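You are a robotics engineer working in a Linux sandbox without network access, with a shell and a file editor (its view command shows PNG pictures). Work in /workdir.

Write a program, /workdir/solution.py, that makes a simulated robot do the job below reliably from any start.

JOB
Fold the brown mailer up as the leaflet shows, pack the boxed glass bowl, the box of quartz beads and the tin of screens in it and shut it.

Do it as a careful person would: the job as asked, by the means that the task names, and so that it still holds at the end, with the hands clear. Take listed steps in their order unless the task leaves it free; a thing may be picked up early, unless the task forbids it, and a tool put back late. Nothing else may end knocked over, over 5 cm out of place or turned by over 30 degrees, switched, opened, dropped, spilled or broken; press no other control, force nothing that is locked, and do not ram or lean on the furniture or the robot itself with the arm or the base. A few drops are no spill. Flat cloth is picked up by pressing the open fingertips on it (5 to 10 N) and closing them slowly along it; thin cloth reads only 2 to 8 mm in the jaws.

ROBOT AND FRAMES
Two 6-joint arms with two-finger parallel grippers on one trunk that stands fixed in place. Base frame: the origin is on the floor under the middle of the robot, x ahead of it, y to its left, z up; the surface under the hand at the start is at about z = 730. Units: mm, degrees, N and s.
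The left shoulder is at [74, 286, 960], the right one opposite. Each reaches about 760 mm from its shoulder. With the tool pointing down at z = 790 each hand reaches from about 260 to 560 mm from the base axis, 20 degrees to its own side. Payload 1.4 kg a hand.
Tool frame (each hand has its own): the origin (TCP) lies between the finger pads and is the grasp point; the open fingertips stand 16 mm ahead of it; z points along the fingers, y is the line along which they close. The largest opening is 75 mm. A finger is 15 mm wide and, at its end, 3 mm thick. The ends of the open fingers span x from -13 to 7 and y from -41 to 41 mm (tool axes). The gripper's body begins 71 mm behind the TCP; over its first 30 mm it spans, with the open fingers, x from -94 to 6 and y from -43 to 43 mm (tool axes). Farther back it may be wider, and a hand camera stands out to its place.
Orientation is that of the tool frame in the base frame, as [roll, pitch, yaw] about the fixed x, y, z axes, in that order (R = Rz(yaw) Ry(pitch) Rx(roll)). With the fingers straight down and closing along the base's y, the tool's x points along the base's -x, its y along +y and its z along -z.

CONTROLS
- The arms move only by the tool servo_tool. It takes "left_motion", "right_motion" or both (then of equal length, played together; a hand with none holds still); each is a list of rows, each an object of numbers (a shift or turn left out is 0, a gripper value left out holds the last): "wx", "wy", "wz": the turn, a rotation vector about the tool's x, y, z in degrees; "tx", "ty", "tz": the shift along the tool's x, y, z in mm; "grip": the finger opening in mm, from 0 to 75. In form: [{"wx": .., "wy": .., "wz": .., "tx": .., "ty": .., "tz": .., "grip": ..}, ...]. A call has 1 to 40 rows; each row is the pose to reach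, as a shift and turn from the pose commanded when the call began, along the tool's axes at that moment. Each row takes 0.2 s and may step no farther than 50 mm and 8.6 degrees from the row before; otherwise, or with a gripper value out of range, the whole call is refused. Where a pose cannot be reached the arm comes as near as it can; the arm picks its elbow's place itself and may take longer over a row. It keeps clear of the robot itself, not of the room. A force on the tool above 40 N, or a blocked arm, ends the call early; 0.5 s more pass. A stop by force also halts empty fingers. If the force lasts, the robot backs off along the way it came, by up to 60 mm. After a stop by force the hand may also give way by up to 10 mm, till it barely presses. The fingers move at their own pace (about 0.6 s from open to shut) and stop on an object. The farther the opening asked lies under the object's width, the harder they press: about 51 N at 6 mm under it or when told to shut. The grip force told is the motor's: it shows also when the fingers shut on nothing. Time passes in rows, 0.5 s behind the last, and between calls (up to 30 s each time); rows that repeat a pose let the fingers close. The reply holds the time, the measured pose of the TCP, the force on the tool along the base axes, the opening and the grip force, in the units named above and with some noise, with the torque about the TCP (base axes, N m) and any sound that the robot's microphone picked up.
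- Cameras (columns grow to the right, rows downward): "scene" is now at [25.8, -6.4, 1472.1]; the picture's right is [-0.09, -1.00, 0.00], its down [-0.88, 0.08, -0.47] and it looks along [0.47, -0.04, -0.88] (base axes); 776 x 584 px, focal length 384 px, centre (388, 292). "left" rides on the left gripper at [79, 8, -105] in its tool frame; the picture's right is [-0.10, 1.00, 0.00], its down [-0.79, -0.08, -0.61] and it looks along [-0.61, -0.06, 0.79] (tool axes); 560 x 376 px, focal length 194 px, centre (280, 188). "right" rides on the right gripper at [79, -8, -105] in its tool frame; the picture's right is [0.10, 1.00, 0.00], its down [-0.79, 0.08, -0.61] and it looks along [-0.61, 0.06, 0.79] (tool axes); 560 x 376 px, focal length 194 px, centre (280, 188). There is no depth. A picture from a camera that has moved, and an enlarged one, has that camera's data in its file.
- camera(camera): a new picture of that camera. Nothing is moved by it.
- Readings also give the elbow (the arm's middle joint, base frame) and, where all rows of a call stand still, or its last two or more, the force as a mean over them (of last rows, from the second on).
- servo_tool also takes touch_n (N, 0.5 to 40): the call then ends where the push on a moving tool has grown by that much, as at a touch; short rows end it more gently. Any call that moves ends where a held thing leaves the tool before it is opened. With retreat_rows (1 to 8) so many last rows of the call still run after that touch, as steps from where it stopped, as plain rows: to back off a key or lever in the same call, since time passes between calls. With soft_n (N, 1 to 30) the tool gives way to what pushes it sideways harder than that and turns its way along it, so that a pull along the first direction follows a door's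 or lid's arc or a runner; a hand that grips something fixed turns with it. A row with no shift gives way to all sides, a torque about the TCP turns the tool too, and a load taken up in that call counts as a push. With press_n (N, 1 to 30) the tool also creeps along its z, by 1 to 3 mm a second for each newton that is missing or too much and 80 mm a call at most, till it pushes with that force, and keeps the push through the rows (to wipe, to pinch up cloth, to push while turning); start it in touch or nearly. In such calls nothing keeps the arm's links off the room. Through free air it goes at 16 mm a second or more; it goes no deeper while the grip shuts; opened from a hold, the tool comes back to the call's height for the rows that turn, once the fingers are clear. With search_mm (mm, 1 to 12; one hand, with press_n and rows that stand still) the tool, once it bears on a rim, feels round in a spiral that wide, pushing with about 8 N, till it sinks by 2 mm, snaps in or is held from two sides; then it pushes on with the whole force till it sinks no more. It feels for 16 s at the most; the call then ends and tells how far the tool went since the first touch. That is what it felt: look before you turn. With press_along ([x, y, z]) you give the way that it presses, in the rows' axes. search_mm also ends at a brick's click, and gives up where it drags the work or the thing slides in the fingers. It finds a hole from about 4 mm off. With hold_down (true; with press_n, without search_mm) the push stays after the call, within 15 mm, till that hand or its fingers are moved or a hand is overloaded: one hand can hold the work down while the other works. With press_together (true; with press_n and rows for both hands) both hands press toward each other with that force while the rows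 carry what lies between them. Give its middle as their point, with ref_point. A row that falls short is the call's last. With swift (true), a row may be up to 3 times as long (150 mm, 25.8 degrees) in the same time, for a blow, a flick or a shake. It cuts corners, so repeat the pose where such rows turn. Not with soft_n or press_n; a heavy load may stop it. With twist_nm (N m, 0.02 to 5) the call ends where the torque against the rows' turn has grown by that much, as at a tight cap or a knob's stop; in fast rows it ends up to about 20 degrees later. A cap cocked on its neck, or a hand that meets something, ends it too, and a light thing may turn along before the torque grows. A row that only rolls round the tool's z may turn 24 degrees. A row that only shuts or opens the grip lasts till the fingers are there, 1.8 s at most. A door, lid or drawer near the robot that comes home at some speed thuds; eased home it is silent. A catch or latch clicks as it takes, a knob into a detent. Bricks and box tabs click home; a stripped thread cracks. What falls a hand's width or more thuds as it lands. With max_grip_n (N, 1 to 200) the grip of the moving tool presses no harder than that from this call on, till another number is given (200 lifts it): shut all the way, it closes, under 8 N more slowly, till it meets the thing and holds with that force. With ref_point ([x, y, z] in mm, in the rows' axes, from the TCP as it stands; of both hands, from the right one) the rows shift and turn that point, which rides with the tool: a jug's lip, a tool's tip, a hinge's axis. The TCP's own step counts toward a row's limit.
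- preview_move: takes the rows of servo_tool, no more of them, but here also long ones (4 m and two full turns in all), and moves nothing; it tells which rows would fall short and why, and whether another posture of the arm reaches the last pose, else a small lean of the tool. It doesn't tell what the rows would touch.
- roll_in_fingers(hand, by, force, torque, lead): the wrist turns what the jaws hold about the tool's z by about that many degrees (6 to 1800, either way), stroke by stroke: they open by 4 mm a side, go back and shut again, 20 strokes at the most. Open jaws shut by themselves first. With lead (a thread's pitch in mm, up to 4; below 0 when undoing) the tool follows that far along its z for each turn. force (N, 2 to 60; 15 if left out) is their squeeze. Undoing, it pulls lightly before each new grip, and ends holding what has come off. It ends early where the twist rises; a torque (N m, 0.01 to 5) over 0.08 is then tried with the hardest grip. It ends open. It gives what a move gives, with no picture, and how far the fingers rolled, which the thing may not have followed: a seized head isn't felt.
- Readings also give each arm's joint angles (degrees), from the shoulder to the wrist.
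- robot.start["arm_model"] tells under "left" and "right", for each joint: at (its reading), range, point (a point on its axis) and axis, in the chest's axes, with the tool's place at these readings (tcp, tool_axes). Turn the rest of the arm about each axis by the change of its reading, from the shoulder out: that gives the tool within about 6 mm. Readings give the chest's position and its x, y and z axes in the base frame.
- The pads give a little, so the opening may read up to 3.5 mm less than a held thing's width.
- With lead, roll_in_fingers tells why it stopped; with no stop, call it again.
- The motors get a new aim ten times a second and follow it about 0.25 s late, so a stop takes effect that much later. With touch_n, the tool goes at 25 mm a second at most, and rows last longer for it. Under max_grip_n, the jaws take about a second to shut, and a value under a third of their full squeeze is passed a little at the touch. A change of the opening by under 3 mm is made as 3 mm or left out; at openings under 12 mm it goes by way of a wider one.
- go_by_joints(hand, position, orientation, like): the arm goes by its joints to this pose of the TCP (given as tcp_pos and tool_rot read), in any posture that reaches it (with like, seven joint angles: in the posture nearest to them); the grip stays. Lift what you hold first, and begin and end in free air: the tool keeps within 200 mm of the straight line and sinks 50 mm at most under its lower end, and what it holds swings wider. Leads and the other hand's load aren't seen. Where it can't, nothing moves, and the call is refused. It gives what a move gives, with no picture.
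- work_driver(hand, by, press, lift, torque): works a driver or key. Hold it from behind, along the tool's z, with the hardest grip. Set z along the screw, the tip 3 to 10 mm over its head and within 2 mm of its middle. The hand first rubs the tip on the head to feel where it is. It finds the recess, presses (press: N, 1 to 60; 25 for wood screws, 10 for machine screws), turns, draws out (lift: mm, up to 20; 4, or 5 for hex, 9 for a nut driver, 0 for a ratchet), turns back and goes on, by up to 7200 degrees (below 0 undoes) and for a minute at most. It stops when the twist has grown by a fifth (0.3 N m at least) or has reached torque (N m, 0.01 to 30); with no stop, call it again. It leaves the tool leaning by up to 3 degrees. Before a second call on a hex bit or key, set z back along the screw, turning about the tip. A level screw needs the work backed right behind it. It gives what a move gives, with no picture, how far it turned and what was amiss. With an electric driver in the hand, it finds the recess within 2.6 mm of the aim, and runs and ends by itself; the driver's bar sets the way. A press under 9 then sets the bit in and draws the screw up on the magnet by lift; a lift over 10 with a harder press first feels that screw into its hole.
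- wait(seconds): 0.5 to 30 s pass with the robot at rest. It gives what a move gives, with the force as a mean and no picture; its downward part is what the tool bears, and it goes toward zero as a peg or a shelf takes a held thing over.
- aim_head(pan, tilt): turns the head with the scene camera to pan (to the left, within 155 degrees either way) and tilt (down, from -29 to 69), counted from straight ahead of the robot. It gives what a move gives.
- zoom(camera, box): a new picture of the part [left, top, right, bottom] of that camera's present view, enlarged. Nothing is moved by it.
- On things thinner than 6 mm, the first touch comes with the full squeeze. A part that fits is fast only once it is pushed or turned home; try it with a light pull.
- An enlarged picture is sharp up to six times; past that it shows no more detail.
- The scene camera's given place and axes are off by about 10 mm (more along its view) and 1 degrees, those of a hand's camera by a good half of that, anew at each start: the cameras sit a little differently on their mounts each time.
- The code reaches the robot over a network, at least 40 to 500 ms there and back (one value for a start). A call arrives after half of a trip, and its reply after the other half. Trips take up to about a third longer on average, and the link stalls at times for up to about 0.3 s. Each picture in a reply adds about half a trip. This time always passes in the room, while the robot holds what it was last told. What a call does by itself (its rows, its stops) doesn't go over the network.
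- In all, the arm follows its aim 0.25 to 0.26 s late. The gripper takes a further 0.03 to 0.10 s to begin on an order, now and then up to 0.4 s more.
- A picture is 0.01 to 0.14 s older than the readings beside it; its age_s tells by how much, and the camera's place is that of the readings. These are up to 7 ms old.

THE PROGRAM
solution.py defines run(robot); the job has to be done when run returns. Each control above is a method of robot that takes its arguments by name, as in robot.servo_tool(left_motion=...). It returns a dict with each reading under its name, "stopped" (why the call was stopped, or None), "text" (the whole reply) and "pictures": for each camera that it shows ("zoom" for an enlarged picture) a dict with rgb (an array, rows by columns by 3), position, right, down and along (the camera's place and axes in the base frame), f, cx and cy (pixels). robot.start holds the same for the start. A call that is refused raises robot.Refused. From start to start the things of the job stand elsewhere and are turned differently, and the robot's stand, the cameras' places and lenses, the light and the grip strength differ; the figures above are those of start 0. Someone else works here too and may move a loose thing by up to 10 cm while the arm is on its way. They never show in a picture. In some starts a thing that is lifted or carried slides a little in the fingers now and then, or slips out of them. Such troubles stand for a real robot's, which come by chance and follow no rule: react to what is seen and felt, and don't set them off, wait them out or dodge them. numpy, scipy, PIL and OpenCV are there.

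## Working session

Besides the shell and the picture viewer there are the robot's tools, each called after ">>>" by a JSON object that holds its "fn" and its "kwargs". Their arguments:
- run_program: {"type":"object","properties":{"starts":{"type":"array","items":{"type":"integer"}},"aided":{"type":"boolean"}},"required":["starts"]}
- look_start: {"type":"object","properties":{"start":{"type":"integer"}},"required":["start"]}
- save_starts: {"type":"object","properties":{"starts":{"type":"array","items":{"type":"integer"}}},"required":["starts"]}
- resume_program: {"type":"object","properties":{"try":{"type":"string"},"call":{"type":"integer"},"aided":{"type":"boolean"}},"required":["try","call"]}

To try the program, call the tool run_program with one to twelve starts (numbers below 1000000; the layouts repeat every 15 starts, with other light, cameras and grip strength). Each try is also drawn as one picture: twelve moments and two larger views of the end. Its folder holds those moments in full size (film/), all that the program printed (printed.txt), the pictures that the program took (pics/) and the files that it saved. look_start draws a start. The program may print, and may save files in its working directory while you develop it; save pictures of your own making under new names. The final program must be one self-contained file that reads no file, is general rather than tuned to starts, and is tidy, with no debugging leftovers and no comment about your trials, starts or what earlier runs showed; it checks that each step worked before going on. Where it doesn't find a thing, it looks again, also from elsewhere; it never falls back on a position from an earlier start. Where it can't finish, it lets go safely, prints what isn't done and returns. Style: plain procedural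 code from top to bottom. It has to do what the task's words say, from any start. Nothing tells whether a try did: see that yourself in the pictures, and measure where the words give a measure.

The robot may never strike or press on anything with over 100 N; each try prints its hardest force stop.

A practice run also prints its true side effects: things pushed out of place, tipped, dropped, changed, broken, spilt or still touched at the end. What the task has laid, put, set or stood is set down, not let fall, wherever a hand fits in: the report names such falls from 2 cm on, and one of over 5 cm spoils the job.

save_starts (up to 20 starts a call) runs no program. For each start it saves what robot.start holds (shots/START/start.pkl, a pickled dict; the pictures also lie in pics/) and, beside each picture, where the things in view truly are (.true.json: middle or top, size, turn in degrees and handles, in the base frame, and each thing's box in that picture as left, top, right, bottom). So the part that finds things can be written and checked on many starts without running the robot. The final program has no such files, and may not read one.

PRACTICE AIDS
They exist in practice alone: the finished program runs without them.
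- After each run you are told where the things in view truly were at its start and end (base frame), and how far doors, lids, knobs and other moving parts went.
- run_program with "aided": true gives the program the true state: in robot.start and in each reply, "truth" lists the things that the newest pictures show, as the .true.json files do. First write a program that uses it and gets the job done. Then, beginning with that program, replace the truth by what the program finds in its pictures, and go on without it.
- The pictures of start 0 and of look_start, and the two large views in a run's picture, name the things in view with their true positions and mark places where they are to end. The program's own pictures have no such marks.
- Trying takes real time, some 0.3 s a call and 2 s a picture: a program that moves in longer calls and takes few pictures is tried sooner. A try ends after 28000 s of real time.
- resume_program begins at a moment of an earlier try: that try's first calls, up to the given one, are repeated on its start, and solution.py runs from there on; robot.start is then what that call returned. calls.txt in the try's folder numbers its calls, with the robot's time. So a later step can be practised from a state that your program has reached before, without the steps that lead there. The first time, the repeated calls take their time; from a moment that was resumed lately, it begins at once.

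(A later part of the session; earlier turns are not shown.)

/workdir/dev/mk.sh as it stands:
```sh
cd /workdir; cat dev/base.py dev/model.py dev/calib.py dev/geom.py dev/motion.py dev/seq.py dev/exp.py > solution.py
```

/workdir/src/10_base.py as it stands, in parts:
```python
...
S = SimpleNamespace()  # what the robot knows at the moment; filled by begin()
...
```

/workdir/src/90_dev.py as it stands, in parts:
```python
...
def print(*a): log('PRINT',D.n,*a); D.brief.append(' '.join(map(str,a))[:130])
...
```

```bash
cd /workdir && cat src/10_base.py src/40_motion.py src/80_run.py
```

```text
"""Folds the brown mailer, packs the three things in it and shuts it.

Units are mm, degrees, N and s. Hand poses are given in the box frame: its origin lies on the table under
the middle of the mailer's floor, X points to the lid, Y to the left and Z up.
"""
import functools
import itertools
from collections import namedtuple
from types import SimpleNamespace

import cv2
import numpy as np
from scipy.ndimage import map_coordinates
from scipy.optimize import least_squares
from scipy.sparse.csgraph import dijkstra
from scipy.spatial import cKDTree
from scipy.spatial.distance import cdist
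from scipy.spatial.transform import Rotation

HANDS = ('left', 'right')
SIDE = {'left': 1, 'right': -1}
OTHER = {'left': 'right', 'right': 'left'}
TABLE = 730.0

S = SimpleNamespace()  # what the robot knows at the moment; filled by begin()


class Trouble(Exception):
    """A step went otherwise than planned."""


# ---------------------------------------------------------------------------------------------- geometry

def vec(*values):
    return np.array(values, float)


def unit(v):
    return np.asarray(v, float) / np.linalg.norm(v)


def sind(angle):
    return np.sin(np.radians(angle))


def cosd(angle):
    return np.cos(np.radians(angle))


def cross(a, b):
    return vec(a[1] * b[2] - a[2] * b[1], a[2] * b[0] - a[0] * b[2], a[0] * b[1] - a[1] * b[0])


def heading(angle):
    return vec(cosd(angle), sind(angle), 0)


def wrap(angle, period=360):
    return (angle + period / 2) % period - period / 2


def ramp(t, *pairs):
    """Piecewise linear function of t through the points t0, value0, t1, value1, ..."""
    return np.interp(t, pairs[0::2], pairs[1::2])


def rotation(vector):
    return cv2.Rodrigues(np.radians(np.asarray(vector, float)))[0]


def rotation_vector(R):
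    return Rotation.from_matrix(R).as_rotvec(degrees=True)


def axes_from(z, x):
    z = unit(z)
    x = unit(x - z * (x @ z))
    return np.array([x, cross(z, x), z]).T


def rigid(R=np.eye(3), shift=(0, 0, 0)):
    T = np.eye(4)
    T[:3, :3], T[:3, 3] = R, shift
    return T


def inverse(T):
    return rigid(T[:3, :3].T, -T[:3, :3].T @ T[:3, 3])


def put(T, points):
    return np.asarray(points, float) @ T[:3, :3].T + T[:3, 3]


def turn_about(point, vector):
    R = rotation(vector)
    return rigid(R, point - R @ point)


def nudge(change, about=(0, 0, 0)):
    """The motion given by three shifts and three turns about a point."""
    return rigid(shift=change[:3]) @ turn_about(vec(*about), change[3:6])


def on_table(x, y, yaw):
    return rigid(rotation((0, 0, yaw)), (x, y, TABLE))


def place_of(T):
    return vec(T[0, 3], T[1, 3], np.degrees(np.arctan2(T[1, 0], T[0, 0])))


def depth_in(polygon, points):
    """How far each point lies inside a polygon; negative outside."""
    polygon = np.float32(polygon)
    return np.array([cv2.pointPolygonTest(polygon, (float(p[0]), float(p[1])), True) for p in points])


# ---------------------------------------------------------------------------------------------- moving

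Pose = namedtuple('Pose', 'frame width tip force')  # `tip` is the point of the tool that pushes with `force`
LEVERS = vec(8, 8, 6, 4, 3.5, 2)  # about how many mm a degree of each joint moves the hand


def call(name, **arguments):
    try:
        reply = getattr(S.robot, name)(**arguments)
    except S.robot.Refused as refusal:
        raise Trouble(f'{name} was refused: {refusal}')
    if 'left_tcp_pos' in reply:
        S.reply = reply
    S.clicks += reply['text'].count('click')
    return reply


def wait(seconds):
    call('wait', seconds=seconds)


def take_reading_as_aim(hand):
    S.aim[hand] = arm_at(hand, read_joints(hand)).tool
    S.aim_exact[hand] = False


def renew_aim(hand):
    """Rows count from the pose last commanded; after a stop only an absolute move makes that known again."""
    T = S.aim[hand]
    call('go_by_joints', hand=hand, position=T[:3, 3].tolist(),
         orientation=Rotation.from_matrix(T[:3, :3]).as_euler('xyz', degrees=True).tolist())
    S.aim_exact[hand] = True


def between(a, b, share):
    turn = rotation_vector(a[:3, :3].T @ b[:3, :3])
    return rigid(a[:3, :3] @ rotation(turn * share), a[:3, 3] + (b[:3, 3] - a[:3, 3]) * share)


def row_for(hand, T, width):
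    change = inverse(S.aim[hand]) @ T
    values = [*change[:3, 3], *rotation_vector(change[:3, :3]), width]
    return dict(zip(('tx', 'ty', 'tz', 'wx', 'wy', 'wz', 'grip'), map(float, values)))


def play(paths, step=30, **options):
    """Takes one or both tools through their (commanded frame, opening) pairs, in rows of at most `step` mm."""
    rows, last = [], dict(S.aim)
    for stops in zip(*paths.values()):
        changes = [inverse(last[hand]) @ T for hand, (T, _) in zip(paths, stops)]
        count = int(max(max(np.linalg.norm(change[:3, 3]) / step, np.linalg.norm(rotation_vector(change[:3, :3])) / 8.2)
                        for change in changes)) + 1
        rows += [{hand: (between(last[hand], T, (i + 1) / count), width) for hand, (T, width) in zip(paths, stops)}
                 for i in range(count)]
        last.update({hand: T for hand, (T, _) in zip(paths, stops)})
    for first in range(0, len(rows), 40):
        batch = rows[first:first + 40]
        motions = {hand + '_motion': [row_for(hand, *row[hand]) for row in batch] for hand in paths}
        reply = call('servo_tool', **motions, **options)
        S.aim.update({hand: batch[-1][hand][0] for hand in paths})
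        if reply['stopped'] and 'held thing' not in reply['stopped']:
            for hand in HANDS:
                take_reading_as_aim(hand)
            raise Trouble(f'the arm was stopped: {reply["stopped"]}')
        if reply['stopped'] or any('hand out of reach' in key for key in reply):
            for hand in paths:
                take_reading_as_aim(hand)
            return


def lean(towards, tilt, camera):
    """Tool axes of a hand that leans by `tilt` towards a heading, with its camera at another heading."""
    R = rotation(heading(towards + 90) * tilt)
    return axes_from(-R[:, 2], R @ heading(camera))


def pose(R, point, width=0, force=None, tip=TIP):
    return Pose(rigid(R, vec(*point) - R @ tip), width, tip, force)


def shifted(p, shift, width=None):
    return Pose(rigid(shift=shift) @ p.frame, p.width if width is None else width, p.tip, None)


def drawn_back(p, distance):
    return shifted(p, -distance * p.frame[:3, 2])


def astride(panel, point, towards, flip, width, force=None, off=0):
    """The jaws on both faces of a panel, their tips at a point of it, the hand in its plane towards a heading."""
    R = panel[:3, :3] @ axes_from(-heading(towards), flip * heading(towards + 90))
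    return pose(R, put(panel, (*point, CARD / 2 + off)), width, force)


def ideal_joints(hand, p, box):
    """The joint readings at which the hand truly has this pose and pushes with its force."""
    error = S.error[hand]
    true = joints_of(hand, inverse(nudge(error[6:12], ARM_BASE[hand])) @ box @ p.frame)
    q = true - error[:6] - sag(arm_at(hand, true - error[:6] - sag(arm_at(hand, true))))
    if p.force is not None:
        arm = arm_at(hand, q)
        q = q + GIVE * torques(arm, put(arm.tool, p.tip), box[:3, :3] @ p.force)
    return q


def joints_for(hand, p, box=None):
    """Like ideal_joints, but within the joints' limits: the tip keeps its place, the hand leans otherwise."""
    q = ideal_joints(hand, p, S.box if box is None else box)
    if joint_room(q) > 2:
        return q
    goal = arm_at(hand, q).tool if q[2] > FOREARM_BEND + 5 else (S.box if box is None else box) @ p.frame

    def miss(joints):
        T = arm_at(hand, joints).tool
        return np.r_[put(T, p.tip) - put(goal, p.tip), .3 * rotation_vector(T[:3, :3] @ goal[:3, :3].T)]

    low, high = JOINT_LOW + 2, JOINT_HIGH - 2
    return least_squares(miss, np.clip(q, low + .1, high - .1), bounds=(low, high), max_nfev=20).x


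def command_for(hand, p, box=None):
    return arm_at(hand, joints_for(hand, p, box)).tool, p.width


def go(hand, *poses, step=30, **options):
    """Straight through these poses."""
    play({hand: [command_for(hand, p) for p in poses]}, step, **options)


def tool_now(hand):
    return inverse(S.box) @ true_arm(hand, read_joints(hand)).tool


def miss_of(hand, p):
    """How far the tip lies from where the pose would have it, in the box frame."""
    return put(tool_now(hand), p.tip) - put(p.frame, p.tip)


def leaflet_gap(points):
    """Distance from the leaflet, which leans back from its front edge."""
    x, y, z = put(inverse(S.leaflet.frame), points).T
    return np.max([(z * 193 - x * 265) / 328, -x, np.abs(y) - S.leaflet.width / 2, z - 265], axis=0)


def obstacle_tree(without=None):
    items = [item_dots(name, place) for name, place in S.items.items() if name != without]
    return cKDTree(np.vstack([mailer_dots(S.box, S.angles)] + items))


def spare_room(hand, q, width, tree, others):
    """What is left of the safety distances to things, table, leaflet, trunk, other arm and own upper arm."""
    arm = true_arm(hand, q)
    balls = arm_balls(hand, arm, width)
    if S.carried and hand == 'right':
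        balls = np.r_[[(*put(arm.tool, (0, y, 8)), 24) for y in (-14, 14)], balls]
    centres, radii = balls[:, :3], balls[:, 3]
    coarse = balls[(radii > 6) | (np.arange(len(balls)) % 4 == 0)]
    plate = np.hypot(np.maximum(centres[:, 0] - 150, 0), np.maximum(centres[:, 2] - 893, 0))
    mast = np.hypot(centres[:, 0], centres[:, 1]) - 60
    return np.minimum(40, [(tree.query(centres, distance_upper_bound=95)[0] - radii).min() - 16,
                           (centres[:, 2] - radii).min() - TABLE - 12,
                           (leaflet_gap(centres) - radii).min() - 22,
                           (np.minimum(plate, mast) - radii).min() - 16,
                           gap_between(coarse, others) - 22,
                           gap_between(coarse[coarse[:, 3] < 15], upper_arm_balls(arm)) - 18])


def find_way(hand, start, goal, width):
    """Joint angles to pass on the shortest clear way, from a road map that grows until it has one."""
    tree, others = obstacle_tree(S.carried), present_balls(OTHER[hand])
    ends = [(q, spare_room(hand, q, width, tree, others)) for q in (start, goal)]

    def clear(q):
        allowed = np.minimum(0, np.min([room + .2 * np.linalg.norm((q - end) * LEVERS) for end, room in ends], axis=0))
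        return joint_room(q) > 1 and (spare_room(hand, q, width, tree, others) > allowed - 2).all()

    @functools.lru_cache(None)
    def passable(i, j):
        count = int(np.linalg.norm((nodes[i] - nodes[j]) * LEVERS) / 14) + 2
        order = sorted(range(1, count), key=lambda k: -(k & -k))
        return all(clear(nodes[i] + (nodes[j] - nodes[i]) * k / count) for k in order)

    random = np.random.default_rng(len(S.angles))
    nodes, blocked = [start, goal], set()
    for spread in (0, 30, 50, 70, 90, 110, 130):
        for _ in range(24 if spread else 0):
            share = random.choice([0, 1, random.uniform()])
            T = arm_at(hand, start + (goal - start) * share + random.normal(size=6) * spread / 12).tool
            shift = random.normal(size=3) * spread * .6 + random.uniform() * spread * (UP - T[:3, 2]) * .8
            q = joints_of(hand, rigid(shift=shift) @ T)
            if joint_room(q) > 4 and clear(q):
                nodes.append(q)
        lengths = cdist(np.array(nodes) * LEVERS, np.array(nodes) * LEVERS) + 60
        while True:
            for i, j in blocked:
                lengths[i, j] = lengths[j, i] = 0
            previous = dijkstra(lengths, indices=1, return_predecessors=True)[1]
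            if previous[0] < 0:
                break
            way = [0]
            while way[-1] != 1:
                way.append(previous[way[-1]])
            bad = next((leg for leg in zip(way, way[1:]) if not passable(*sorted(leg))), None)
            if bad is None:
                return [nodes[i] for i in way]
            blocked.add(bad)
    raise Trouble(f'no clear way for the {hand} hand')


def swing(hand, way, width):
    """Along a way of joint angles, slowing down at each corner."""
    targets = []
    for a, b in zip(way, way[1:]):
        count = int(max(np.linalg.norm((b - a) * LEVERS) / 48, np.abs(b - a).max() / 7)) + 1
        shares = np.r_[np.arange(.5, count), count - .15, count] / count
        targets += [(arm_at(hand, a + (b - a) * share).tool, width) for share in shares]
    play({hand: targets}, 48)


def travel(hand, p):
    """To a pose by a way that keeps clear of everything known."""
    start = np.clip(joints_of(hand, S.aim[hand]), JOINT_LOW + 1.5, JOINT_HIGH - 1.5)
    swing(hand, find_way(hand, start, joints_for(hand, p), max(p.width, jaws(hand) * bool(S.carried))), p.width)


def standby_pose(hand):
    s = SIDE[hand]
    return pose(lean(s * 90, 10, s * 120), (-30, s * 235, 160))


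def stand_by(*hands):
    """Beside the mailer, where the hands hide nothing of it and their cameras see it from both sides."""
    for hand in hands or HANDS:
        travel(hand, standby_pose(hand))
        if not S.aim_exact[hand]:
            renew_aim(hand)


def parked(hand):
    """Far to the side and high up, out of the head camera's view."""
    return rigid(lean(0, 0, SIDE[hand] * 130), (250, SIDE[hand] * 520, 1000))


def park(hand):
    travel(hand, Pose(inverse(S.box) @ parked(hand), 0, TIP, None))


# ---------------------------------------------------------------------------------------------- the job

class Unfinished(Exception):
    """A step could not be done."""


def begin(robot):
    S.robot, S.reply = robot, robot.start
    S.aim, S.aim_exact = {}, {}
    S.error = {hand: USUAL_ERROR for hand in HANDS}
    S.views = {hand: [] for hand in HANDS}
    S.start_view = {hand: hand_picture(hand, robot.start['pictures'][hand]) for hand in HANDS}
    S.angles = {name: 0 for name in PANELS if name != 'floor'}
    S.loose, S.items, S.carried, S.clicks = set(), {}, None, 0
    for hand in HANDS:
        take_reading_as_aim(hand)


def let_go():
    """Sets down what is carried, opens the jaws and draws both hands back."""
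    for hand in HANDS:
        try:
            here = Pose(tool_now(hand), 0, TIP, None)
            if S.carried and hand == 'right' and jaws(hand) > 10:
                here = shifted(here, (0, 0, 8 - put(here.frame, TIP)[2]))
                go(hand, here, step=8)
            if put(here.frame, TIP)[2] < 290 and np.linalg.norm(here.frame[:2, 3]) < 320 or S.carried:
                here = here._replace(width=min(75, jaws(hand) + 24 * (jaws(hand) > .8)))
                go(hand, here, here, here, shifted(drawn_back(here, 40), (0, 0, 15)), step=10, max_grip_n=200)
        except Trouble as trouble:
            print(f'While letting go: {trouble}')
    S.carried = None


def achieve(what, act, done, guesses=(), tries=3, hands=()):
    """Does a step and looks at the result, until `done` holds; after the last try `done` may be lenient."""
    for left in reversed(range(tries)):
        try:
            act()
        except Trouble as trouble:
            print(f'While trying to {what}: {trouble}')
            let_go()
        try:
            stand_by()
            look(guesses, hands)
            if done(left == 0):
                return
        except Trouble as trouble:
            print(f'After trying to {what}: {trouble}')
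    raise Unfinished(what)


def keep_at(wanted, poses=()):
    goal = working_place(wanted, poses)
    if not lies_at(goal, poses):
        achieve('move the mailer', lambda: move_mailer(goal), lambda last: last or lies_at(goal, poses), tries=2)


def get_ready():
    """Finds everything, learns the arms' errors, and makes room for the folding."""
    survey()
    view = table_view()
    S.items = {name: place for name in ITEMS if (place := item_in(view, name)) is not None}
    calibrate(6)
    for name in sorted(ITEMS, key=lambda name: -find_item(name)[1]):
        if in_the_way(S.items[name]):
            achieve(f'set the {name} aside', lambda: set_aside(name, pick_up(name)),
                    lambda last: not in_the_way(find_item(name)) or last)
    look()
    if prising_room(place_of(S.box)) < 0:
        achieve('slide the blank within reach', slide_blank,
                lambda last: prising_room(place_of(S.box)) > (-4 if last else 0), tries=6)
    calibrate(5)


def fold_walls():
    S.loose.add('back')
    achieve('raise the back wall', raise_back_wall, lambda last: S.angles['back'] > 70,
            angles_between('back', 0, 90), tries=5)
    S.loose.add('front')
    achieve('crease the front wall', break_front_crease, lambda last: S.angles['front'] > 9,
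            angles_between('front', 0, 40), tries=4)
    keep_at(FOLDING_PLACE)
    S.loose |= {'left front ear', 'right front ear'}
    achieve('raise the front wall', raise_front_wall, lambda last: S.angles['front'] > (72 if last else 81),
            angles_between('front', 0, 95))


def fold_all_ears():
    for hand in ('right', 'left'):
        ears = [f'{hand} front ear', f'{hand} back ear']
        keep_at(FOLDING_PLACE, [ear_push(hand, 'back', a, 15) for a in (0, 30, 60) if hand == 'right'])
        S.loose |= set(ears)
        achieve(f'fold the {hand} ears in', lambda: fold_ears(hand),
                lambda last: min(map(S.angles.get, ears)) > (58 if last else 66),
                [guess for ear in ears for guess in angles_between(ear, -30, 110)], tries=4)


def fold_side_walls():
    for hand in HANDS:
        name = f'{hand} outer'
        keep_at(FOLDING_PLACE)
        S.loose.add(name)
        achieve(f'crease the {hand} side wall', lambda: break_side_crease(hand), lambda last: S.angles[name] > 9,
                angles_between(name, 0, 30))
    for hand, act in (('right', close_right_side), ('left', close_left_side)):
        keep_at(FOLDING_PLACE)
        S.clicks = 0  # each of the wall's two tabs clicks as it goes into its slot
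        achieve(f'lock the {hand} side wall', act,
                lambda last: S.angles[f'{hand} outer'] > 82 and (S.clicks >= 2 or roll_of(hand) > 160),
                [side_angles(hand, outer, roll) for outer in (16, *range(40, 91, 10)) for roll in range(0, 181, 20)])
        S.angles.update({**side_angles(hand, 89.5, 180), f'{hand} front ear': 89.5, f'{hand} back ear': 89.5})
        S.angles.update(front=89, back=89)
        S.loose = {name for name in S.loose if name.startswith(OTHER[hand])}
        look()


def pack_items():
    for name in 2 * list(ITEMS):
        if not packed(name):
            keep_at(PACKING_PLACE)
            achieve(f'pack the {name}', lambda: pack(name), lambda last: packed(name, last), tries=4)


def close_mailer():
    keep_at(PACKING_PLACE)
    for hand in HANDS:
        name = f'{hand} wing'
        S.loose.add(name)
        achieve(f'fold the {hand} wing', lambda: fold_wing(hand), lambda last: S.angles[name] > (78 if last else 86),
                angles_between(name, 0, 110))
    S.loose |= {'tuck', 'lid'}
    achieve('fold the tuck flap', fold_tuck, lambda last: S.angles['tuck'] > 38, angles_between('tuck', 0, 70))
    guesses = [{'lid': lid, 'tuck': tuck} for lid in range(0, 91, 6) for tuck in (50, 70, 90)]
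    achieve('shut the lid', shut_lid, lambda last: S.angles['lid'] > 85, guesses, hands=HANDS)


def run(robot):
    begin(robot)
    try:
        get_ready()
        fold_walls()
        fold_all_ears()
        fold_side_walls()
        pack_items()
        close_mailer()
        print('The mailer is folded, packed and shut.')
    except Unfinished as step:
        print(f'Not done: could not {step}, nor do what follows it.')
    except Trouble as trouble:
        print(f'Not done: {trouble}.')
        let_go()
```

```bash
cd /workdir && cat src/90_dev.py src/mk.sh src/sum.py src/20_mailer.py; ls runs | tail -30; ls runs/091_start49 | head -30; ls runs/091_start49/pics | wc -l
```

```text
# ================================================================ DEV ONLY
import pickle, time, traceback, sys, builtins, copy
DEV_LINE=sys._getframe().f_lineno
np.set_printoptions(precision=1,suppress=True,linewidth=200)
cv2.setNumThreads(1)
D=SimpleNamespace(n=0,ang={},box=None,told={},toldb=None,log=open('log.txt','w'),t0=time.time(),things={},T0=np.eye(4),looks=0,views=[],skip=None,brief=[],help=True,aided=False,stop=None)
def log(*a): builtins.print(*a,file=D.log,flush=True)
def print(*a): log('PRINT',D.n,*a); D.brief.append(' '.join(map(str,a))[:130])
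NAMES={'front wall':'front','back wall':'back','lid':'lid','tuck flap':'tuck'}
for _h in HANDS: NAMES.update({f'{_h} {k}':f'{_h} {v}' for k,v in (('front ear','front ear'),('back ear','back ear'),('outer wall','outer'),('wall top','top'),('inner wall','inner'),('lid wing','wing'))})
def short(n): return n[0].upper()+''.join(w[0] for w in n.split()[1:]) if ' ' in n else n
def absorb(r):
    t={t['name']:t for t in r.get('truth',[])}; D.aided|=bool(t)
    D.ang.update({NAMES[k[13:]]:v['now'] for k,v in t.items() if 'now' in v and k[13:] in NAMES})
    if 'brown mailer' in t:
        m=t['brown mailer']; pts=[((0,0),m['centre'])]+[(p,t['brown mailer '+n]['pivot']) for n,p in (('front wall',(-61.5,0)),('back wall',(61.5,0)),('left outer wall',(0,98)),('right outer wall',(0,-98))) if 'brown mailer '+n in t]
        y=m['yaw']+90; R=rotation((0,0,y))[:2,:2]; c=np.mean([np.array(q[:2])-R@p for p,q in pts],0)
        if len(pts)>3:
            a=np.array([p for p,q in pts],float); b=np.array([q[:2] for p,q in pts],float); a-=a.mean(0); b-=b.mean(0); y2=np.degrees(np.arctan2((a[:,0]*b[:,1]-a[:,1]*b[:,0]).sum(),(a*b).sum())); y+=np.clip(wrap(y2-y),-.5,.5)*.6
        D.box=vec(*c,wrap(y)); D.tilt=m['tilt']
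    for n in list(ITEMS)+['mailer leaflet']:
        if n in t:
            p=vec(*t[n]['centre'],t[n]['yaw'],t[n]['tilt']); o=D.things.get(n); D.things[n]=p
            if o is not None and np.linalg.norm((p-o)[:3])>3 and S.__dict__.get('carried')!=n and not(n in S.items and in_mailer(n)): log('THING MOVED',D.__dict__.get('seen '+n),D.n,n,o,p,site())
            D.__dict__['seen '+n]=D.n
def world(p): return place_of(D.T0@on_table(*p))
def site(k=3): return '<'.join([f'{f.name}:{f.lineno}' for f in traceback.extract_stack()[::-1] if f.filename.endswith('solution.py') and f.lineno<DEV_LINE and f.name not in ('call','play','go','swing','travel','<lambda>','achieve','run')][:k])
_call=call
def call(name,**kw):
    try: r=_call(name,**kw)
    except Trouble as e: log('REFUSED',D.n,site(),str(e)[:200]); raise
    D.n+=1; absorb(r)
    ex=[l[:110] for l in r['text'].split('\n') if l and not l.startswith(('left_','right_','chest','head','clock','left joints','right joints','stops so','truth'))]
    if ex and name in('servo_tool','wait','go_by_joints'): log('   !',D.n,*ex)
    if r.get('stopped'): log('STOP',D.n,site(),r['stopped'][:70])
    return r
def state():
    ch={k:v for k,v in D.ang.items() if abs(v-D.told.get(k,0))>1.4}; D.told.update(ch); s=' '.join(f'{short(k)}={v:.0f}' for k,v in ch.items())
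    if D.box is not None and (D.toldb is None or np.abs(D.box-D.toldb).max()>1.3): D.toldb=D.box; s+=f' box{world(D.box).round().astype(int)}'+(f't{D.tilt}' if D.tilt else '')
    return s
_go,_travel,_wait=go,travel,wait
def go(hand,*poses,**kw):
    room=min(joint_room(ideal_joints(hand,p,S.box)) for p in poses)
    try: _go(hand,*poses,**kw)
    finally:
        p=poses[-1]; log(D.n,site(1),hand[0],put(p.frame,p.tip).round().astype(int),'e',miss_of(hand,p).round().astype(int),'F',(S.box[:3,:3].T@S.reply[hand+'_ft_force']).round().astype(int),f'w{jaws(hand):.1f}',state(),f'ROOM{room:.0f}' if room<2 else '')
def travel(hand,p):
    t=time.process_time(); _travel(hand,p); s=state(); t=time.process_time()-t
    if s or t>3: log(D.n,'travel',site(2),hand[0],s,f'{t:.0f}s')
def wait(seconds):
    _wait(seconds); s=state()
    if s: log(D.n,'wait',s)
def keep(name,obj): pickle.dump(obj,open(name+'.pkl','wb'))
_develop=develop
def develop(picture,camera):
    v=_develop(picture,camera); v.raw={k:picture[k] for k in ('rgb','position','right','down','along','f','cx','cy')}; D.views=D.views[-5:]+[v]; return v
def light(v): return dict(raw={**v.raw,'rgb':cv2.imencode('.jpg',v.raw['rgb'],[cv2.IMWRITE_JPEG_QUALITY,97,cv2.IMWRITE_JPEG_SAMPLING_FACTOR,cv2.IMWRITE_JPEG_SAMPLING_FACTOR_444])[1]},camera=v.camera,joints=getattr(v,'joints',None),mount=getattr(v,'mount',None))
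def load(d):
    v=develop({**d['raw'],'rgb':cv2.imdecode(d['raw']['rgb'],1)},d['camera']); v.joints,v.mount=d['joints'],d['mount']; return v
def snap():
    s={k:copy.deepcopy(v) for k,v in S.__dict__.items() if k not in('robot','reply','views','start_view','overview','leaflet')}
    s.update(leaflet=tuple(S.leaflet),reply={k:v for k,v in S.reply.items() if k.startswith(HANDS)}); return s
_survey,_fit_errors,_look,_find_item,_achieve,_keep_at,_get_ready,_run,_hand_view=survey,fit_errors,look,find_item,achieve,keep_at,get_ready,run,hand_view
def survey():
    _survey(); keep('overview',light(S.overview))
    if D.aided: D.T0=S.box@inverse(on_table(*D.box))
    log('SURVEY',place_of(S.box),D.box,'leaflet',put(S.leaflet.frame,(0,S.leaflet.width/2,0)),place_of(S.leaflet.frame)[2].round(),'table',S.table.min(0),S.table.max(0))
def fit_errors():
    B=S.box; t=time.process_time(); _fit_errors(); D.T0=S.box@inverse(B)@D.T0
    log('CALIB',D.n,[len(v) for v in S.views.values()],place_of(S.box),D.box,f'{time.process_time()-t:.0f}s')
def look(guesses=(),hands=()):
    before=snap(); t=time.process_time(); D.views=[]; bad=None
    try: _look(guesses,hands)
    except Trouble as e: bad=e
    t=time.process_time()-t; D.looks+=1; free=sorted(S.loose|{n for g in guesses for n in g})
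    keep(f'look{D.looks:02d}',dict(S=before,views=[light(v) for v in D.views[:1+len(hands)]],guesses=guesses,box=world(D.box) if D.aided else None,ang=dict(D.ang),fit=(place_of(S.box),dict(S.angles)),where=site(),what=D.__dict__.get('what')))
    if not D.aided:
        log('LOOK',D.looks,D.n,place_of(S.box),*[f'{short(k)}={S.angles[k]:.0f}' for k in free],f'{t:.0f}s',bad or '')
        if bad: raise bad
        return
    e=place_of(S.box)-world(D.box); ea={k:S.angles[k]-D.ang.get(k,0) for k in S.angles}
    wrong=bad or np.abs(e/(3.5,3.5,1.7)).max()>1 or any(abs(ea[k])>(4 if k in('front','back','lid') else 7) for k in free)
    log('LOOK',D.looks,D.n,'WRONG' if wrong else 'ok','e',e,*[f'{short(k)}={D.ang.get(k,0):.0f}{v:+.0f}' for k,v in ea.items() if k in free or abs(v)>4],f'{t:.0f}s',bad or '')
    if wrong and D.help: S.box=on_table(*world(D.box)); S.angles.update({k:D.ang.get(k,0) for k in free})
    elif bad: raise bad
def item_err(name,p):
    e=p-world(D.things[name][[0,1,3]]); e[2]=wrap(e[2],180)*(name!='tin of screens'); return e
def find_item(name):
    p=_find_item(name); e=item_err(name,p) if name in D.things else None; log('ITEM',D.n,name,p,e)
    if e is not None and np.abs(e).max()>3.5:
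        keep(f'item{D.n}',dict(S=snap(),view=light(D.views[-1]),name=name,true=p-e))
        if D.help: p=S.items[name]=p-e
    return p
_item_in=item_in
def item_in(view,name,near=None):
    p=_item_in(view,name,near)
    if getattr(view,'joints',None) is not None:
        log('HANDITEM',D.n,name,p,item_err(name,p) if p is not None and name in D.things else None); keep(f'hand{D.n}',dict(S=snap(),view=light(view),name=name,near=near,true=world(D.things[name][[0,1,3]]) if name in D.things else None))
    return p
_begin=begin
def begin(robot):
    if not D.skip: return _begin(robot)
    S.robot,S.reply=robot,robot.start; S.__dict__.update(angles={n:0 for n in PANELS},loose=set())
def keep_at(*a):
    if not D.skip: _keep_at(*a)
def get_ready():
    if not D.skip: _get_ready()
_ear_push=ear_push
def ear_push(*a,**k): return None if D.skip else _ear_push(*a,**k)
def achieve(what,act,done,*a,**k):
    if D.skip:
        if what!=D.skip[1]: return
        c=pickle.load(open(f'/workdir/runs/{D.skip[0]}/at {what}.pkl','rb')); r=S.reply; S.__dict__.update(c['S']); S.reply=r; S.leaflet=Leaflet(*S.leaflet); D.__dict__.update(c['D']); D.skip=None
        S.overview=load(pickle.load(open(c['ov'],'rb')) if isinstance(c['ov'],str) else c['ov'])
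    if what==D.stop: raise Unfinished('(dev stop) '+what)
    keep('at '+what,dict(S=snap(),D={k:D.__dict__[k] for k in('n','ang','box','things','T0','tilt') if k in D.__dict__},ov=light(S.overview)))
    D.what=what; n=[0]; log('STEP',D.n,what,f"clock {S.reply['clock']:.0f} real {time.time()-D.t0:.0f} cpu {time.process_time():.0f}",place_of(S.box))
    def act2(): n[0]+=1; log('TRY',n[0],what); act()
    _achieve(what,act2,done,*a,**k)
    if n[0]>1: D.brief.append(f'{what} x{n[0]}')
def run(robot):
    try: _run(robot)
    except Exception: log(traceback.format_exc()); D.brief.append(traceback.format_exc()[-300:])
    log('END',D.n,f"clock {S.reply['clock']:.0f} real {time.time()-D.t0:.0f} cpu {time.process_time():.0f}",{short(k):round(v) for k,v in D.ang.items()})
    builtins.print(' | '.join(D.brief[-2:]))
#!/bin/sh
# mk.sh dev -> with dev hooks; mk.sh -> final program
cd /workdir/src
if [ "$1" = dev ]; then cat [1-8]*.py 9*.py > ../solution.py; else cat [1-8]*.py | python3 -c "import sys; print(sys.stdin.read().rstrip())" > ../solution.py; fi
python3 -m py_compile ../solution.py
import sys,glob,re
run=sys.argv[1]; mode=sys.argv[2] if len(sys.argv)>2 else 'bad'
for f in sorted(glob.glob(f'/workdir/runs/{run}_*/log.txt')):
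    L=open(f).read().split('\n'); print('==',f.split('/')[3], 'looks',sum(l.startswith('LOOK') for l in L),'wrong',sum('WRONG' in l for l in L)); what=''
    for l in L:
        if l.startswith('STEP'): what=' '.join(l.split(' clock')[0].split()[2:])
        if mode=='bad' and (l.startswith(('STOP','REFUSED','PRINT','THING','Trace')) or (l.startswith('TRY') and not l.startswith('TRY 1') and 'back wall' not in l)): print('  ',re.sub(r' +',' ',l)[:150])
        if mode=='look' and 'WRONG' in l: print('  ',what[:22],re.sub(r' +',' ',l[5:].replace('WRONG ',''))[:150])
        if mode not in('bad','look') and re.search(mode,l): print('  ',re.sub(r' +',' ',l)[:150])
# ---------------------------------------------------------------------------------------------- the mailer

CARD = 3.0
Panel = namedtuple('Panel', 'parent hinge outward outline')
Item = namedtuple('Item', 'length width height label berth')
ITEMS = {'tin of screens': Item(44, 44, 17, (32, 31), 0),
         'boxed glass bowl': Item(62, 38, 24, (54, 28), -48),
         'box of quartz beads': Item(50, 36, 18, (44, 27), 48)}


def make_panels():
    """The flat blank. Each panel hangs on its parent by a crease; its angle is 0 when flat and 90 when folded."""
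    def whole(half):
        return half + [(x, -y) for x, y in half[::-1]]

    panels = {
        'floor': Panel(None, None, None, whole([(-61.5, 98), (61.5, 98)])),
        'front': Panel('floor', (-61.5, 0), (-1, 0),
                       whole([(-113.5, 0), (-116.6, 7.4), (-124.3, 10.9), (-124.3, 95), (-61.5, 95)])),
        'back': Panel('floor', (61.5, 0), (1, 0), whole([(61.5, 95), (124.5, 95)])),
        'lid': Panel('back', (124.5, 0), (1, 0), whole([(124.5, 87.4), (244, 87.4)])),
        'tuck': Panel('lid', (244, 0), (1, 0),
                      whole([(244, 82.5), (280.2, 82), (289, 80.6), (295.1, 76.2), (300, 69), (301.9, 60.4)]))}
    ear = [(122, 95), (120.3, 127), (106.5, 152), (68.5, 152), (64.8, 148.2), (64.8, 95)]
    wing = [(127, 87.4), (130.4, 100.6), (139.7, 113.5), (157.1, 128.5), (178.2, 140.8), (218.3, 140.8), (236.7, 87.4)]
    for side, s in SIDE.items():
        for name, parent, outline in (
                ('front ear', 'front', [(-x, y) for x, y in ear]),
                ('back ear', 'back', ear),
                ('outer', 'floor', [(-62.7, 98), (-62.7, 161.5), (62.7, 161.5), (62.7, 98)]),
                ('top', side + ' outer', [(-58.8, 161.5), (-58.5, 168.3), (58.5, 168.3), (58.8, 161.5)]),
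                ('inner', side + ' top', [(-58.5, 168.3), (-55.6, 228.5), (55.6, 228.5), (58.5, 168.3)]),
                ('wing', 'lid', wing)):
            panels[f'{side} {name}'] = Panel(parent, (0, s * outline[0][1]), (0, s), [(x, s * y) for x, y in outline])
    return panels


PANELS = make_panels()
SLOTS = [[(a * 19.7, b * 89.4), (a * 19.7, b * 94), (a * 44.8, b * 94), (a * 44.8, b * 89.4)]
         for a in (1, -1) for b in (1, -1)]


def fold(angles):
    """For each panel, the motion that takes it from the flat blank to its place at these crease angles."""
    frames = {'floor': np.eye(4)}
    for name, (parent, hinge, outward, _) in PANELS.items():
        if parent:
            turn = vec(outward[1], -outward[0], 0) * angles.get(name, 0)
            frames[name] = frames[parent] @ turn_about(vec(*hinge, CARD / 2), turn)
    return frames


def on_panel(name, angles, point, off=0):
    """Where a point of the flat blank gets to, `off` away from the panel's outer face."""
    return put(fold(angles)[name], (*point, -off))


def border(polygon, step):
    """Points along a polygon and the outward normals there."""
    points, normals = [], []
    for a, b in zip(np.array(polygon, float), np.roll(polygon, -1, axis=0)):
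        if np.linalg.norm(b - a) < 5:
            continue
        normal = unit((b[1] - a[1], a[0] - b[0]))
        normal *= -np.sign(depth_in(polygon, [(a + b) / 2 + normal * .3])[0])
        count = max(1, int(np.linalg.norm(b - a) / step))
        points += [a + (b - a) * (i + .5) / count for i in range(count)]
        normals += [normal] * count
    return np.array(points), np.array(normals)


def depth_in_blank(points):
    return np.max([depth_in(panel.outline, points) for panel in PANELS.values()], axis=0)


def blank_outline():
    """The flat blank's edges against the mat: points on its upper face, and normals."""
    points, normals = map(np.vstack, zip(*[border(panel.outline, 4) for panel in PANELS.values()]))
    free = (depth_in_blank(points + normals * .6) < 0) & (depth_in_blank(points + normals * 4.2) < 0)
    for slot in SLOTS:
        p, n = border(slot, 4)
        points, normals, free = np.r_[points, p], np.r_[normals, -n], np.r_[free, np.ones(len(p), bool)]
    return np.insert(points[free], 2, CARD, axis=1), np.insert(normals[free], 2, 0, axis=1)


def dots_in(polygon, step=5):
    low, high = np.min(polygon, axis=0), np.max(polygon, axis=0)
    grid = np.mgrid[low[0]:high[0]:step, low[1]:high[1]:step].reshape(2, -1).T
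    return np.r_[grid[depth_in(polygon, grid) > 1], border(polygon, step)[0]]


OUTLINE, OUTLINE_NORMALS = blank_outline()
PANEL_DOTS = {name: np.insert(dots_in(panel.outline), 2, CARD / 2, axis=1) for name, panel in PANELS.items()}


def mailer_dots(box, angles):
    return np.vstack([put(box @ T, PANEL_DOTS[name]) for name, T in fold(angles).items()])


def item_outline(name):
    item = ITEMS[name]
    if item.length == item.width:
        return np.array([heading(a)[:2] * item.length / 2 for a in range(0, 360, 15)])
    return np.array([(1, 1), (-1, 1), (-1, -1), (1, -1)]) * (item.length / 2, item.width / 2)


def item_dots(name, place):
    return put(on_table(*place), np.insert(dots_in(item_outline(name), 8), 2, ITEMS[name].height, axis=1))


084_start15
085_start15
086_start15
087_start15
088_start15
089_start17
090_start30
090_start31
090_start32
090_start33
090_start34
090_start35
090_start36
090_start39
090_start40
090_start41
090_start43
090_start44
091_start37
091_start38
091_start42
091_start45
091_start46
091_start47
091_start48
091_start49
091_start50
091_start54
091_start58
091_start59
calls.txt
film
film.png
pics
printed.txt
solution.py
120
```

```bash
cd /workdir && ls runs/091_start37/pics | tail -40; ls runs/091_start37/film; cat runs/091_start49/printed.txt; tail -5 runs/091_start37/calls.txt | cut -c1-200
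```

```text
430_zoom.json
430_zoom.png
432_zoom.json
432_zoom.png
433_zoom.json
433_zoom.png
436_right.json
436_right.png
449_zoom.json
449_zoom.png
450_zoom.json
450_zoom.png
451_zoom.json
451_zoom.png
452_zoom.json
452_zoom.png
455_right.json
455_right.png
468_zoom.json
468_zoom.png
469_zoom.json
469_zoom.png
470_zoom.json
470_zoom.png
471_zoom.json
471_zoom.png
472_zoom.json
472_zoom.png
492_zoom.json
492_zoom.png
512_zoom.json
512_zoom.png
526_zoom.json
526_zoom.png
537_zoom.json
537_zoom.png
539_left.json
539_left.png
541_right.json
541_right.png
00_0s.png
01_34s.png
02_75s.png
03_136s.png
04_208s.png
05_303s.png
06_419s.png
07_588s.png
08_771s.png
09_957s.png
10_1123s.png
11_1292s.png
While trying to lock the right side wall: the arm was stopped: stopped in row 7 (right hand): the force on the tool passed its limit at 40 N (the readings are from after the stop); the commanded pose is now the measured one
While trying to lock the right side wall: the arm was stopped: stopped in row 10 (right hand): the force on the tool passed its limit at 49 N (the readings are from after the stop); the commanded pose is now the measured one
Not done: could not lock the right side wall, nor do what follows it.
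480 1287.9 s zoom
481 1289.3 s wait
482 1289.6 s camera
483 1291.0 s wait
484 1291.4 s camera
```

```bash
cd /workdir && cat > src/packed_sheet.py <<'E'
import sys,glob,os
from PIL import Image,ImageDraw
run=sys.argv[1]; tiles=[]
for d in sorted(glob.glob(f'runs/{run}_start*')):
    z=sorted(glob.glob(d+'/pics/*_zoom.png'))
    r=sorted(glob.glob(d+'/pics/*_right.png'))
    # the zoom pictures after the last item's hand picture: take the one just before the first wing
    n=[int(os.path.basename(f)[:3]) for f in z]
    k=max(i for i in range(1,len(n)) if n[i]-n[i-1]==1)
    im=Image.open(z[k]).convert('RGB'); w,h=im.size
    im=im.resize((480,int(480*h/w))); ImageDraw.Draw(im).text((4,4),d.split('/')[1]+' '+str(n[k]),fill=(255,255,0)); tiles.append(im)
H=max(t.size[1] for t in tiles); S=Image.new('RGB',(480*4,H*((len(tiles)+3)//4)))
for i,t in enumerate(tiles): S.paste(t,(480*(i%4),H*(i//4)))
S.save('pics/packed_sheet.png'); print(S.size)
E
python3 src/packed_sheet.py 091
```

```text
(1920, 1083)
```

View /workdir/pics/packed_sheet.png

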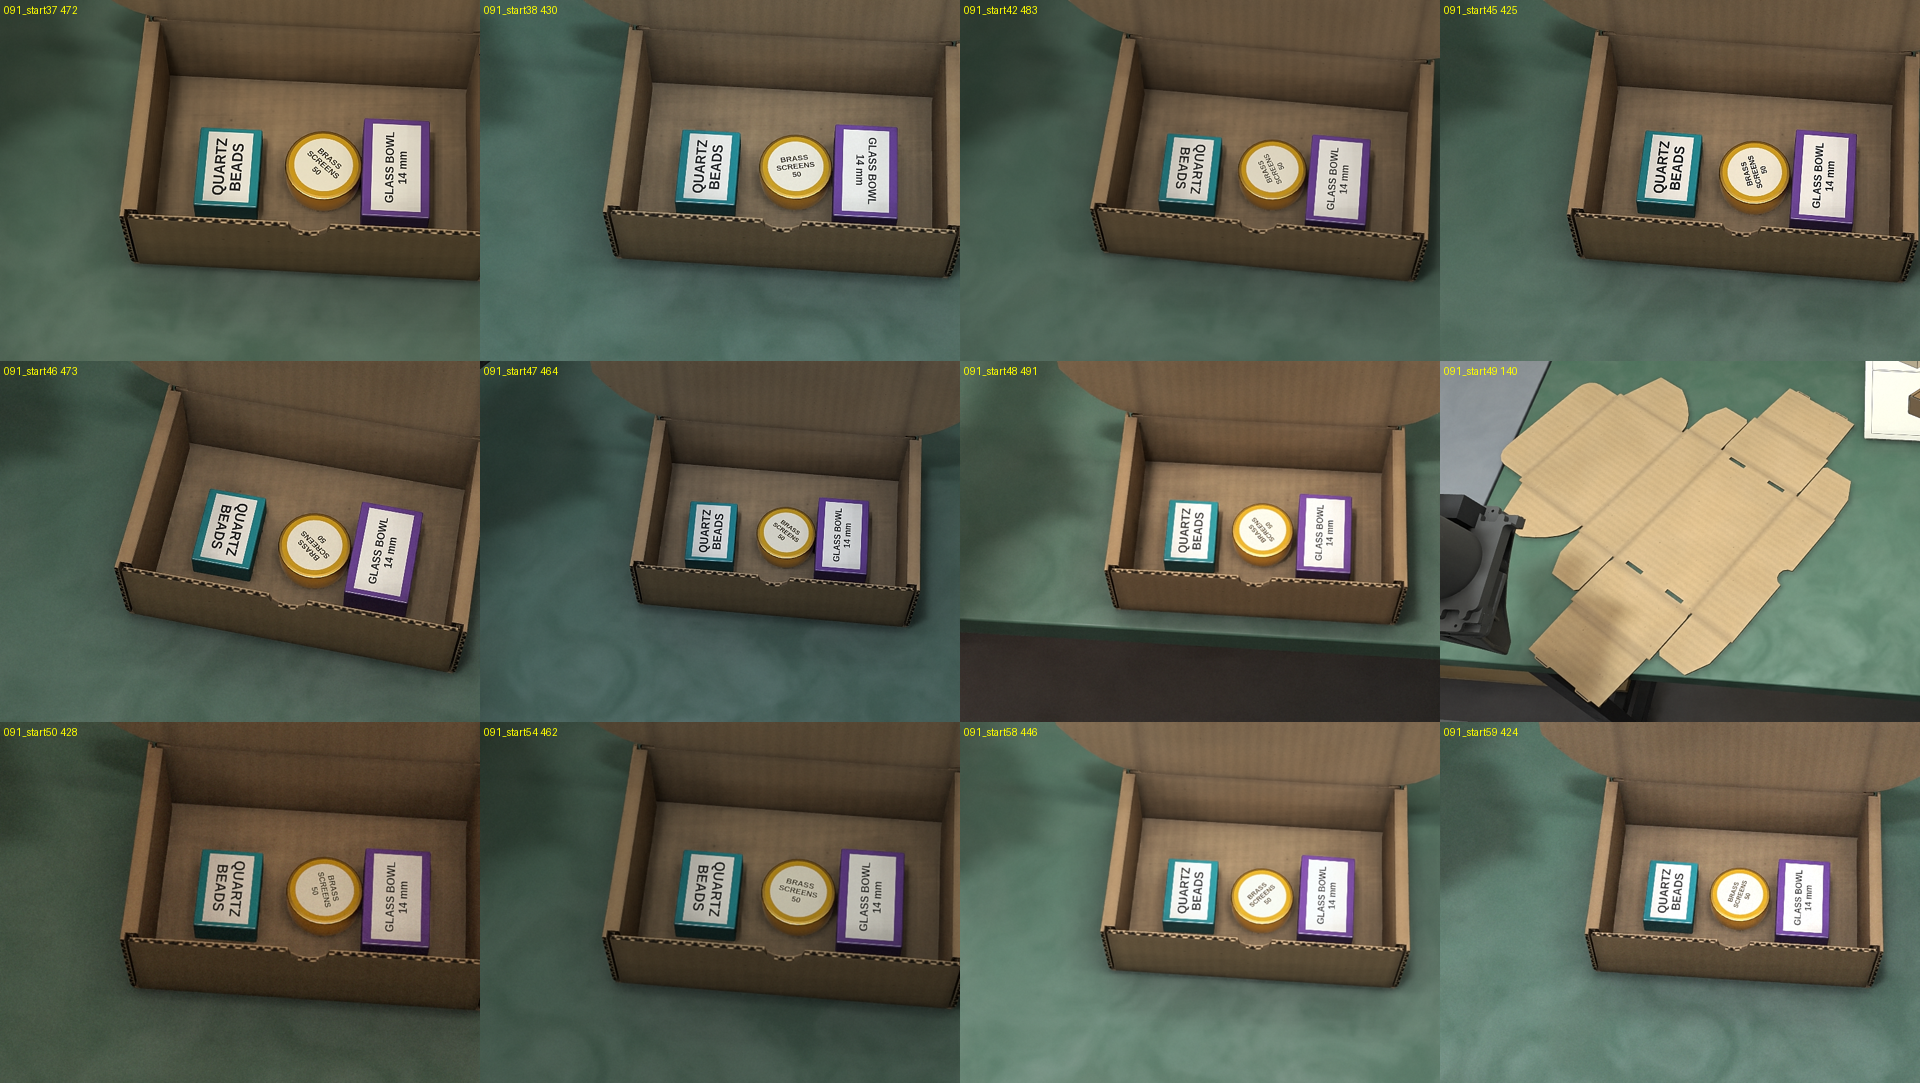

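```bash
cd /workdir; for s in 32 36 34; do echo == $s; awk '/STEP .* lock the right/{p=1} /STEP .* lock the left/{p=0} p' runs/090_start$s/log.txt | cut -c1-170 | grep -v -E 'hold_down|lift_off|take_lid' ; done; sed -n '/lock/,+0p' runs/091_start49/calls.txt | head -3; grep -n . runs/091_start49/calls.txt | sed -n '340,420p' | cut -c1-110 | awk 'NR%1==0' | head -5
```

```text
== 32
STEP 292 lock the right side wall clock 706 real 1050 cpu 37 [409.5 118.5   4.9]
TRY 1 lock the right side wall
299 close_right_side:1556 l [ 54  84 145] e [ 1  0 -4] F [5 1 4] w2.1 back=90 lid=3 
302 close_right_side:1559 r [-35 -70 130] e [1 0 0] F [5 5 0] w0.0  
304 roll_side_wall:1518 r [ -10 -218   18] e [ 2 -1  0] F [ 0 -3  2] w0.0  
305 roll_side_wall:1519 r [ -28 -105  117] e [-1  3 -1] F [ 0 -1 -3] w9.9 Ro=84 Rfe=89 Rbe=89 Rt=4 Ri=4 box[408 121   4] 
306 roll_side_wall:1525 r [-28 -71  26] e [3 4 3] F [1 0 4] w31.9 Ro=89 tuck=-2 Rt=98 Ri=50 box[410 120   5] 
307 seat_side_wall:1533 r [-28 -95  32] e [ 1  1 -1] F [-1 -1  0] w8.8 front=87 Rt=71 Ri=109 box[409 120   5] 
308 seat_side_wall:1536 r [-28 -95  32] e [ 1  1 -1] F [-1 -1  0] w8.8  
309 seat_side_wall:1537 r [-28 -95  22] e [1 1 7] F [-1 -1 11] w8.8  
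310 seat_side_wall:1538 r [-28 -95  26] e [1 0 0] F [-4 -3  1] w29.8 Rt=74 Ri=105 
311 seat_side_wall:1539 r [-43 -95  94] e [ 0  0 -3] F [ 2  2 -2] w29.8  
313 press_side_wall:1546 r [-15 -93  72] e [-1  1  0] F [-4 -2  1] w0.0  
   ! 314 heard: click, click
314 press_side_wall:1547 r [-15 -93  66] e [-5  0 -5] F [ 1  2 23] w0.0 Rt=87 Ri=92 
315 press_side_wall:1548 r [-35 -93 100] e [ 1  1 -1] F [ 4  4 -1] w0.0  
316 leave_lid:1188 l [ 62  84 145] e [-1 -2 -1] F [1 1 1] w45.1 lid=0 box[411 120   5] 
317 leave_lid:1189 l [ 62 154 165] e [1 1 1] F [-6 -2  0] w45.1  
LOOK 14 320 WRONG e [-0.4  0.6  0.1] front=88+0 back=90+0 Lfe=86-0 Lbe=81+0 Lo=15+0 Rfe=90+8 Rbe=90+5 Ro=90+0 Rt=87+3 Ri=92+6 1s 
== 36
STEP 256 lock the right side wall clock 605 real 1021 cpu 37 [395.5 119.    0.5]
TRY 1 lock the right side wall
263 close_right_side:1556 l [ 54  84 145] e [ 2  1 -4] F [5 1 4] w2.2 Lo=14 lid=3 back=90 
266 close_right_side:1559 r [-35 -70 130] e [0 1 0] F [3 6 0] w0.0  
268 roll_side_wall:1518 r [ -10 -218   19] e [-1 -1  1] F [-4 -2  2] w0.0  
269 roll_side_wall:1519 r [ -28 -105  117] e [-1  2 -1] F [ 0 -1 -3] w9.9 Ri=4 Rt=4 Ro=83 Rbe=89 Rfe=89 box[394 123   1] 
270 roll_side_wall:1525 r [-28 -71  26] e [3 4 4] F [2 1 4] w32.2 Ri=50 Rt=98 Ro=89 front=87 box[396 121   2] 
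271 seat_side_wall:1533 r [-28 -95  32] e [-1  4 -1] F [4 3 0] w8.6 Ri=111 Rt=69 box[394 122   1] 
272 seat_side_wall:1536 r [-28 -95  32] e [-1  3 -1] F [-2 -2 -1] w9.1  
273 seat_side_wall:1537 r [-28 -95  22] e [-1  2  6] F [-1 -1 10] w9.1 Ri=106 Rt=74 
274 seat_side_wall:1538 r [-28 -95  26] e [-2  1  1] F [-1 -1  2] w30.2 Ri=104 
275 seat_side_wall:1539 r [-43 -95  94] e [-1  0 -1] F [ 3  3 -3] w30.2 Rt=75 
277 press_side_wall:1546 r [-15 -93  72] e [-1  0  1] F [-5 -5  0] w0.0  
   ! 278 heard: click, click
278 press_side_wall:1547 r [-15 -93  66] e [-5 -2 -5] F [ 0  1 24] w0.0 Ri=91 Rt=88 
279 press_side_wall:1548 r [-35 -93 100] e [ 0  2 -2] F [ 2  2 -1] w0.0  
280 leave_lid:1188 l [ 62  84 145] e [0 0 0] F [-5 -1  0] w45.1 lid=1 
281 leave_lid:1189 l [ 62 154 165] e [ 0 -1  2] F [-6 -3  0] w45.1  
LOOK 12 284 ok e [-0.2 -0.9  0.2] front=88-0 back=90+1 Lfe=87+0 Lbe=81+0 Lo=14+0 Rfe=90-2 Rbe=90-2 Ro=90-0 Rt=88+2 Ri=91+5 1s 
== 34
STEP 332 lock the right side wall clock 896 real 1488 cpu 64 [401.5 117.    0.9]
TRY 1 lock the right side wall
339 close_right_side:1556 l [ 54  84 145] e [ 2  0 -5] F [ 6 -2  5] w2.0 Lo=14 back=90 
342 close_right_side:1559 r [-35 -70 130] e [ 1  1 -2] F [ 2  3 -1] w0.0  
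344 roll_side_wall:1518 r [ -10 -217   22] e [-1 -3  1] F [-2 -4  3] w0.0  
345 roll_side_wall:1519 r [ -28 -105  117] e [-1  3 -1] F [ 5  2 -2] w10.0 lid=3 Ro=84 Rbe=89 Rt=4 Ri=4 box[400 122   1] 
346 roll_side_wall:1525 r [-28 -71  26] e [2 4 4] F [1 2 4] w32.4 Ro=90 Rfe=90 Rt=99 Ri=48 box[402 120   1] 
347 seat_side_wall:1533 r [-28 -95  32] e [-1  2 -1] F [1 1 0] w8.6 Rt=76 Ri=105 box[400 121   1] 
348 seat_side_wall:1536 r [-28 -95  32] e [-1  2 -1] F [-4 -3  0] w9.2  
   ! 349 heard: click, click
349 seat_side_wall:1537 r [-28 -95  22] e [-1  2  5] F [-1 -1  9] w9.6 Rt=81 Ri=100 
350 seat_side_wall:1538 r [-28 -95  26] e [-2  0 -2] F [ 2  3 -1] w30.4  
351 seat_side_wall:1539 r [-43 -95  94] e [-3  0 -4] F [ 0  1 -3] w30.4  
353 press_side_wall:1546 r [-15 -93  72] e [-1 -1  1] F [-4 -5 -1] w0.0  
354 press_side_wall:1547 r [-15 -93  66] e [-6 -2 -6] F [ 0  2 25] w0.0 Rt=88 Ri=92 
355 press_side_wall:1548 r [-35 -93 100] e [ 1  2 -2] F [ 3  3 -2] w0.0  
356 leave_lid:1188 l [ 62  84 145] e [0 0 1] F [-5 -1  0] w45.2 lid=1 
357 leave_lid:1189 l [ 62 154 165] e [1 0 0] F [-6 -3 -1] w45.2  
LOOK 17 360 ok e [0.3 1.  0.2] front=88-0 back=90+1 Lfe=86+0 Lbe=80+0 Lo=13+1 Rfe=90-2 Rbe=90-3 Ro=90-0 Rt=88+2 Ri=92+6 2s 
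340:340 864.2 s servo_tool
341:341 867.9 s servo_tool
342:342 869.8 s servo_tool
343:343 871.7 s servo_tool
344:344 873.0 s servo_tool
```

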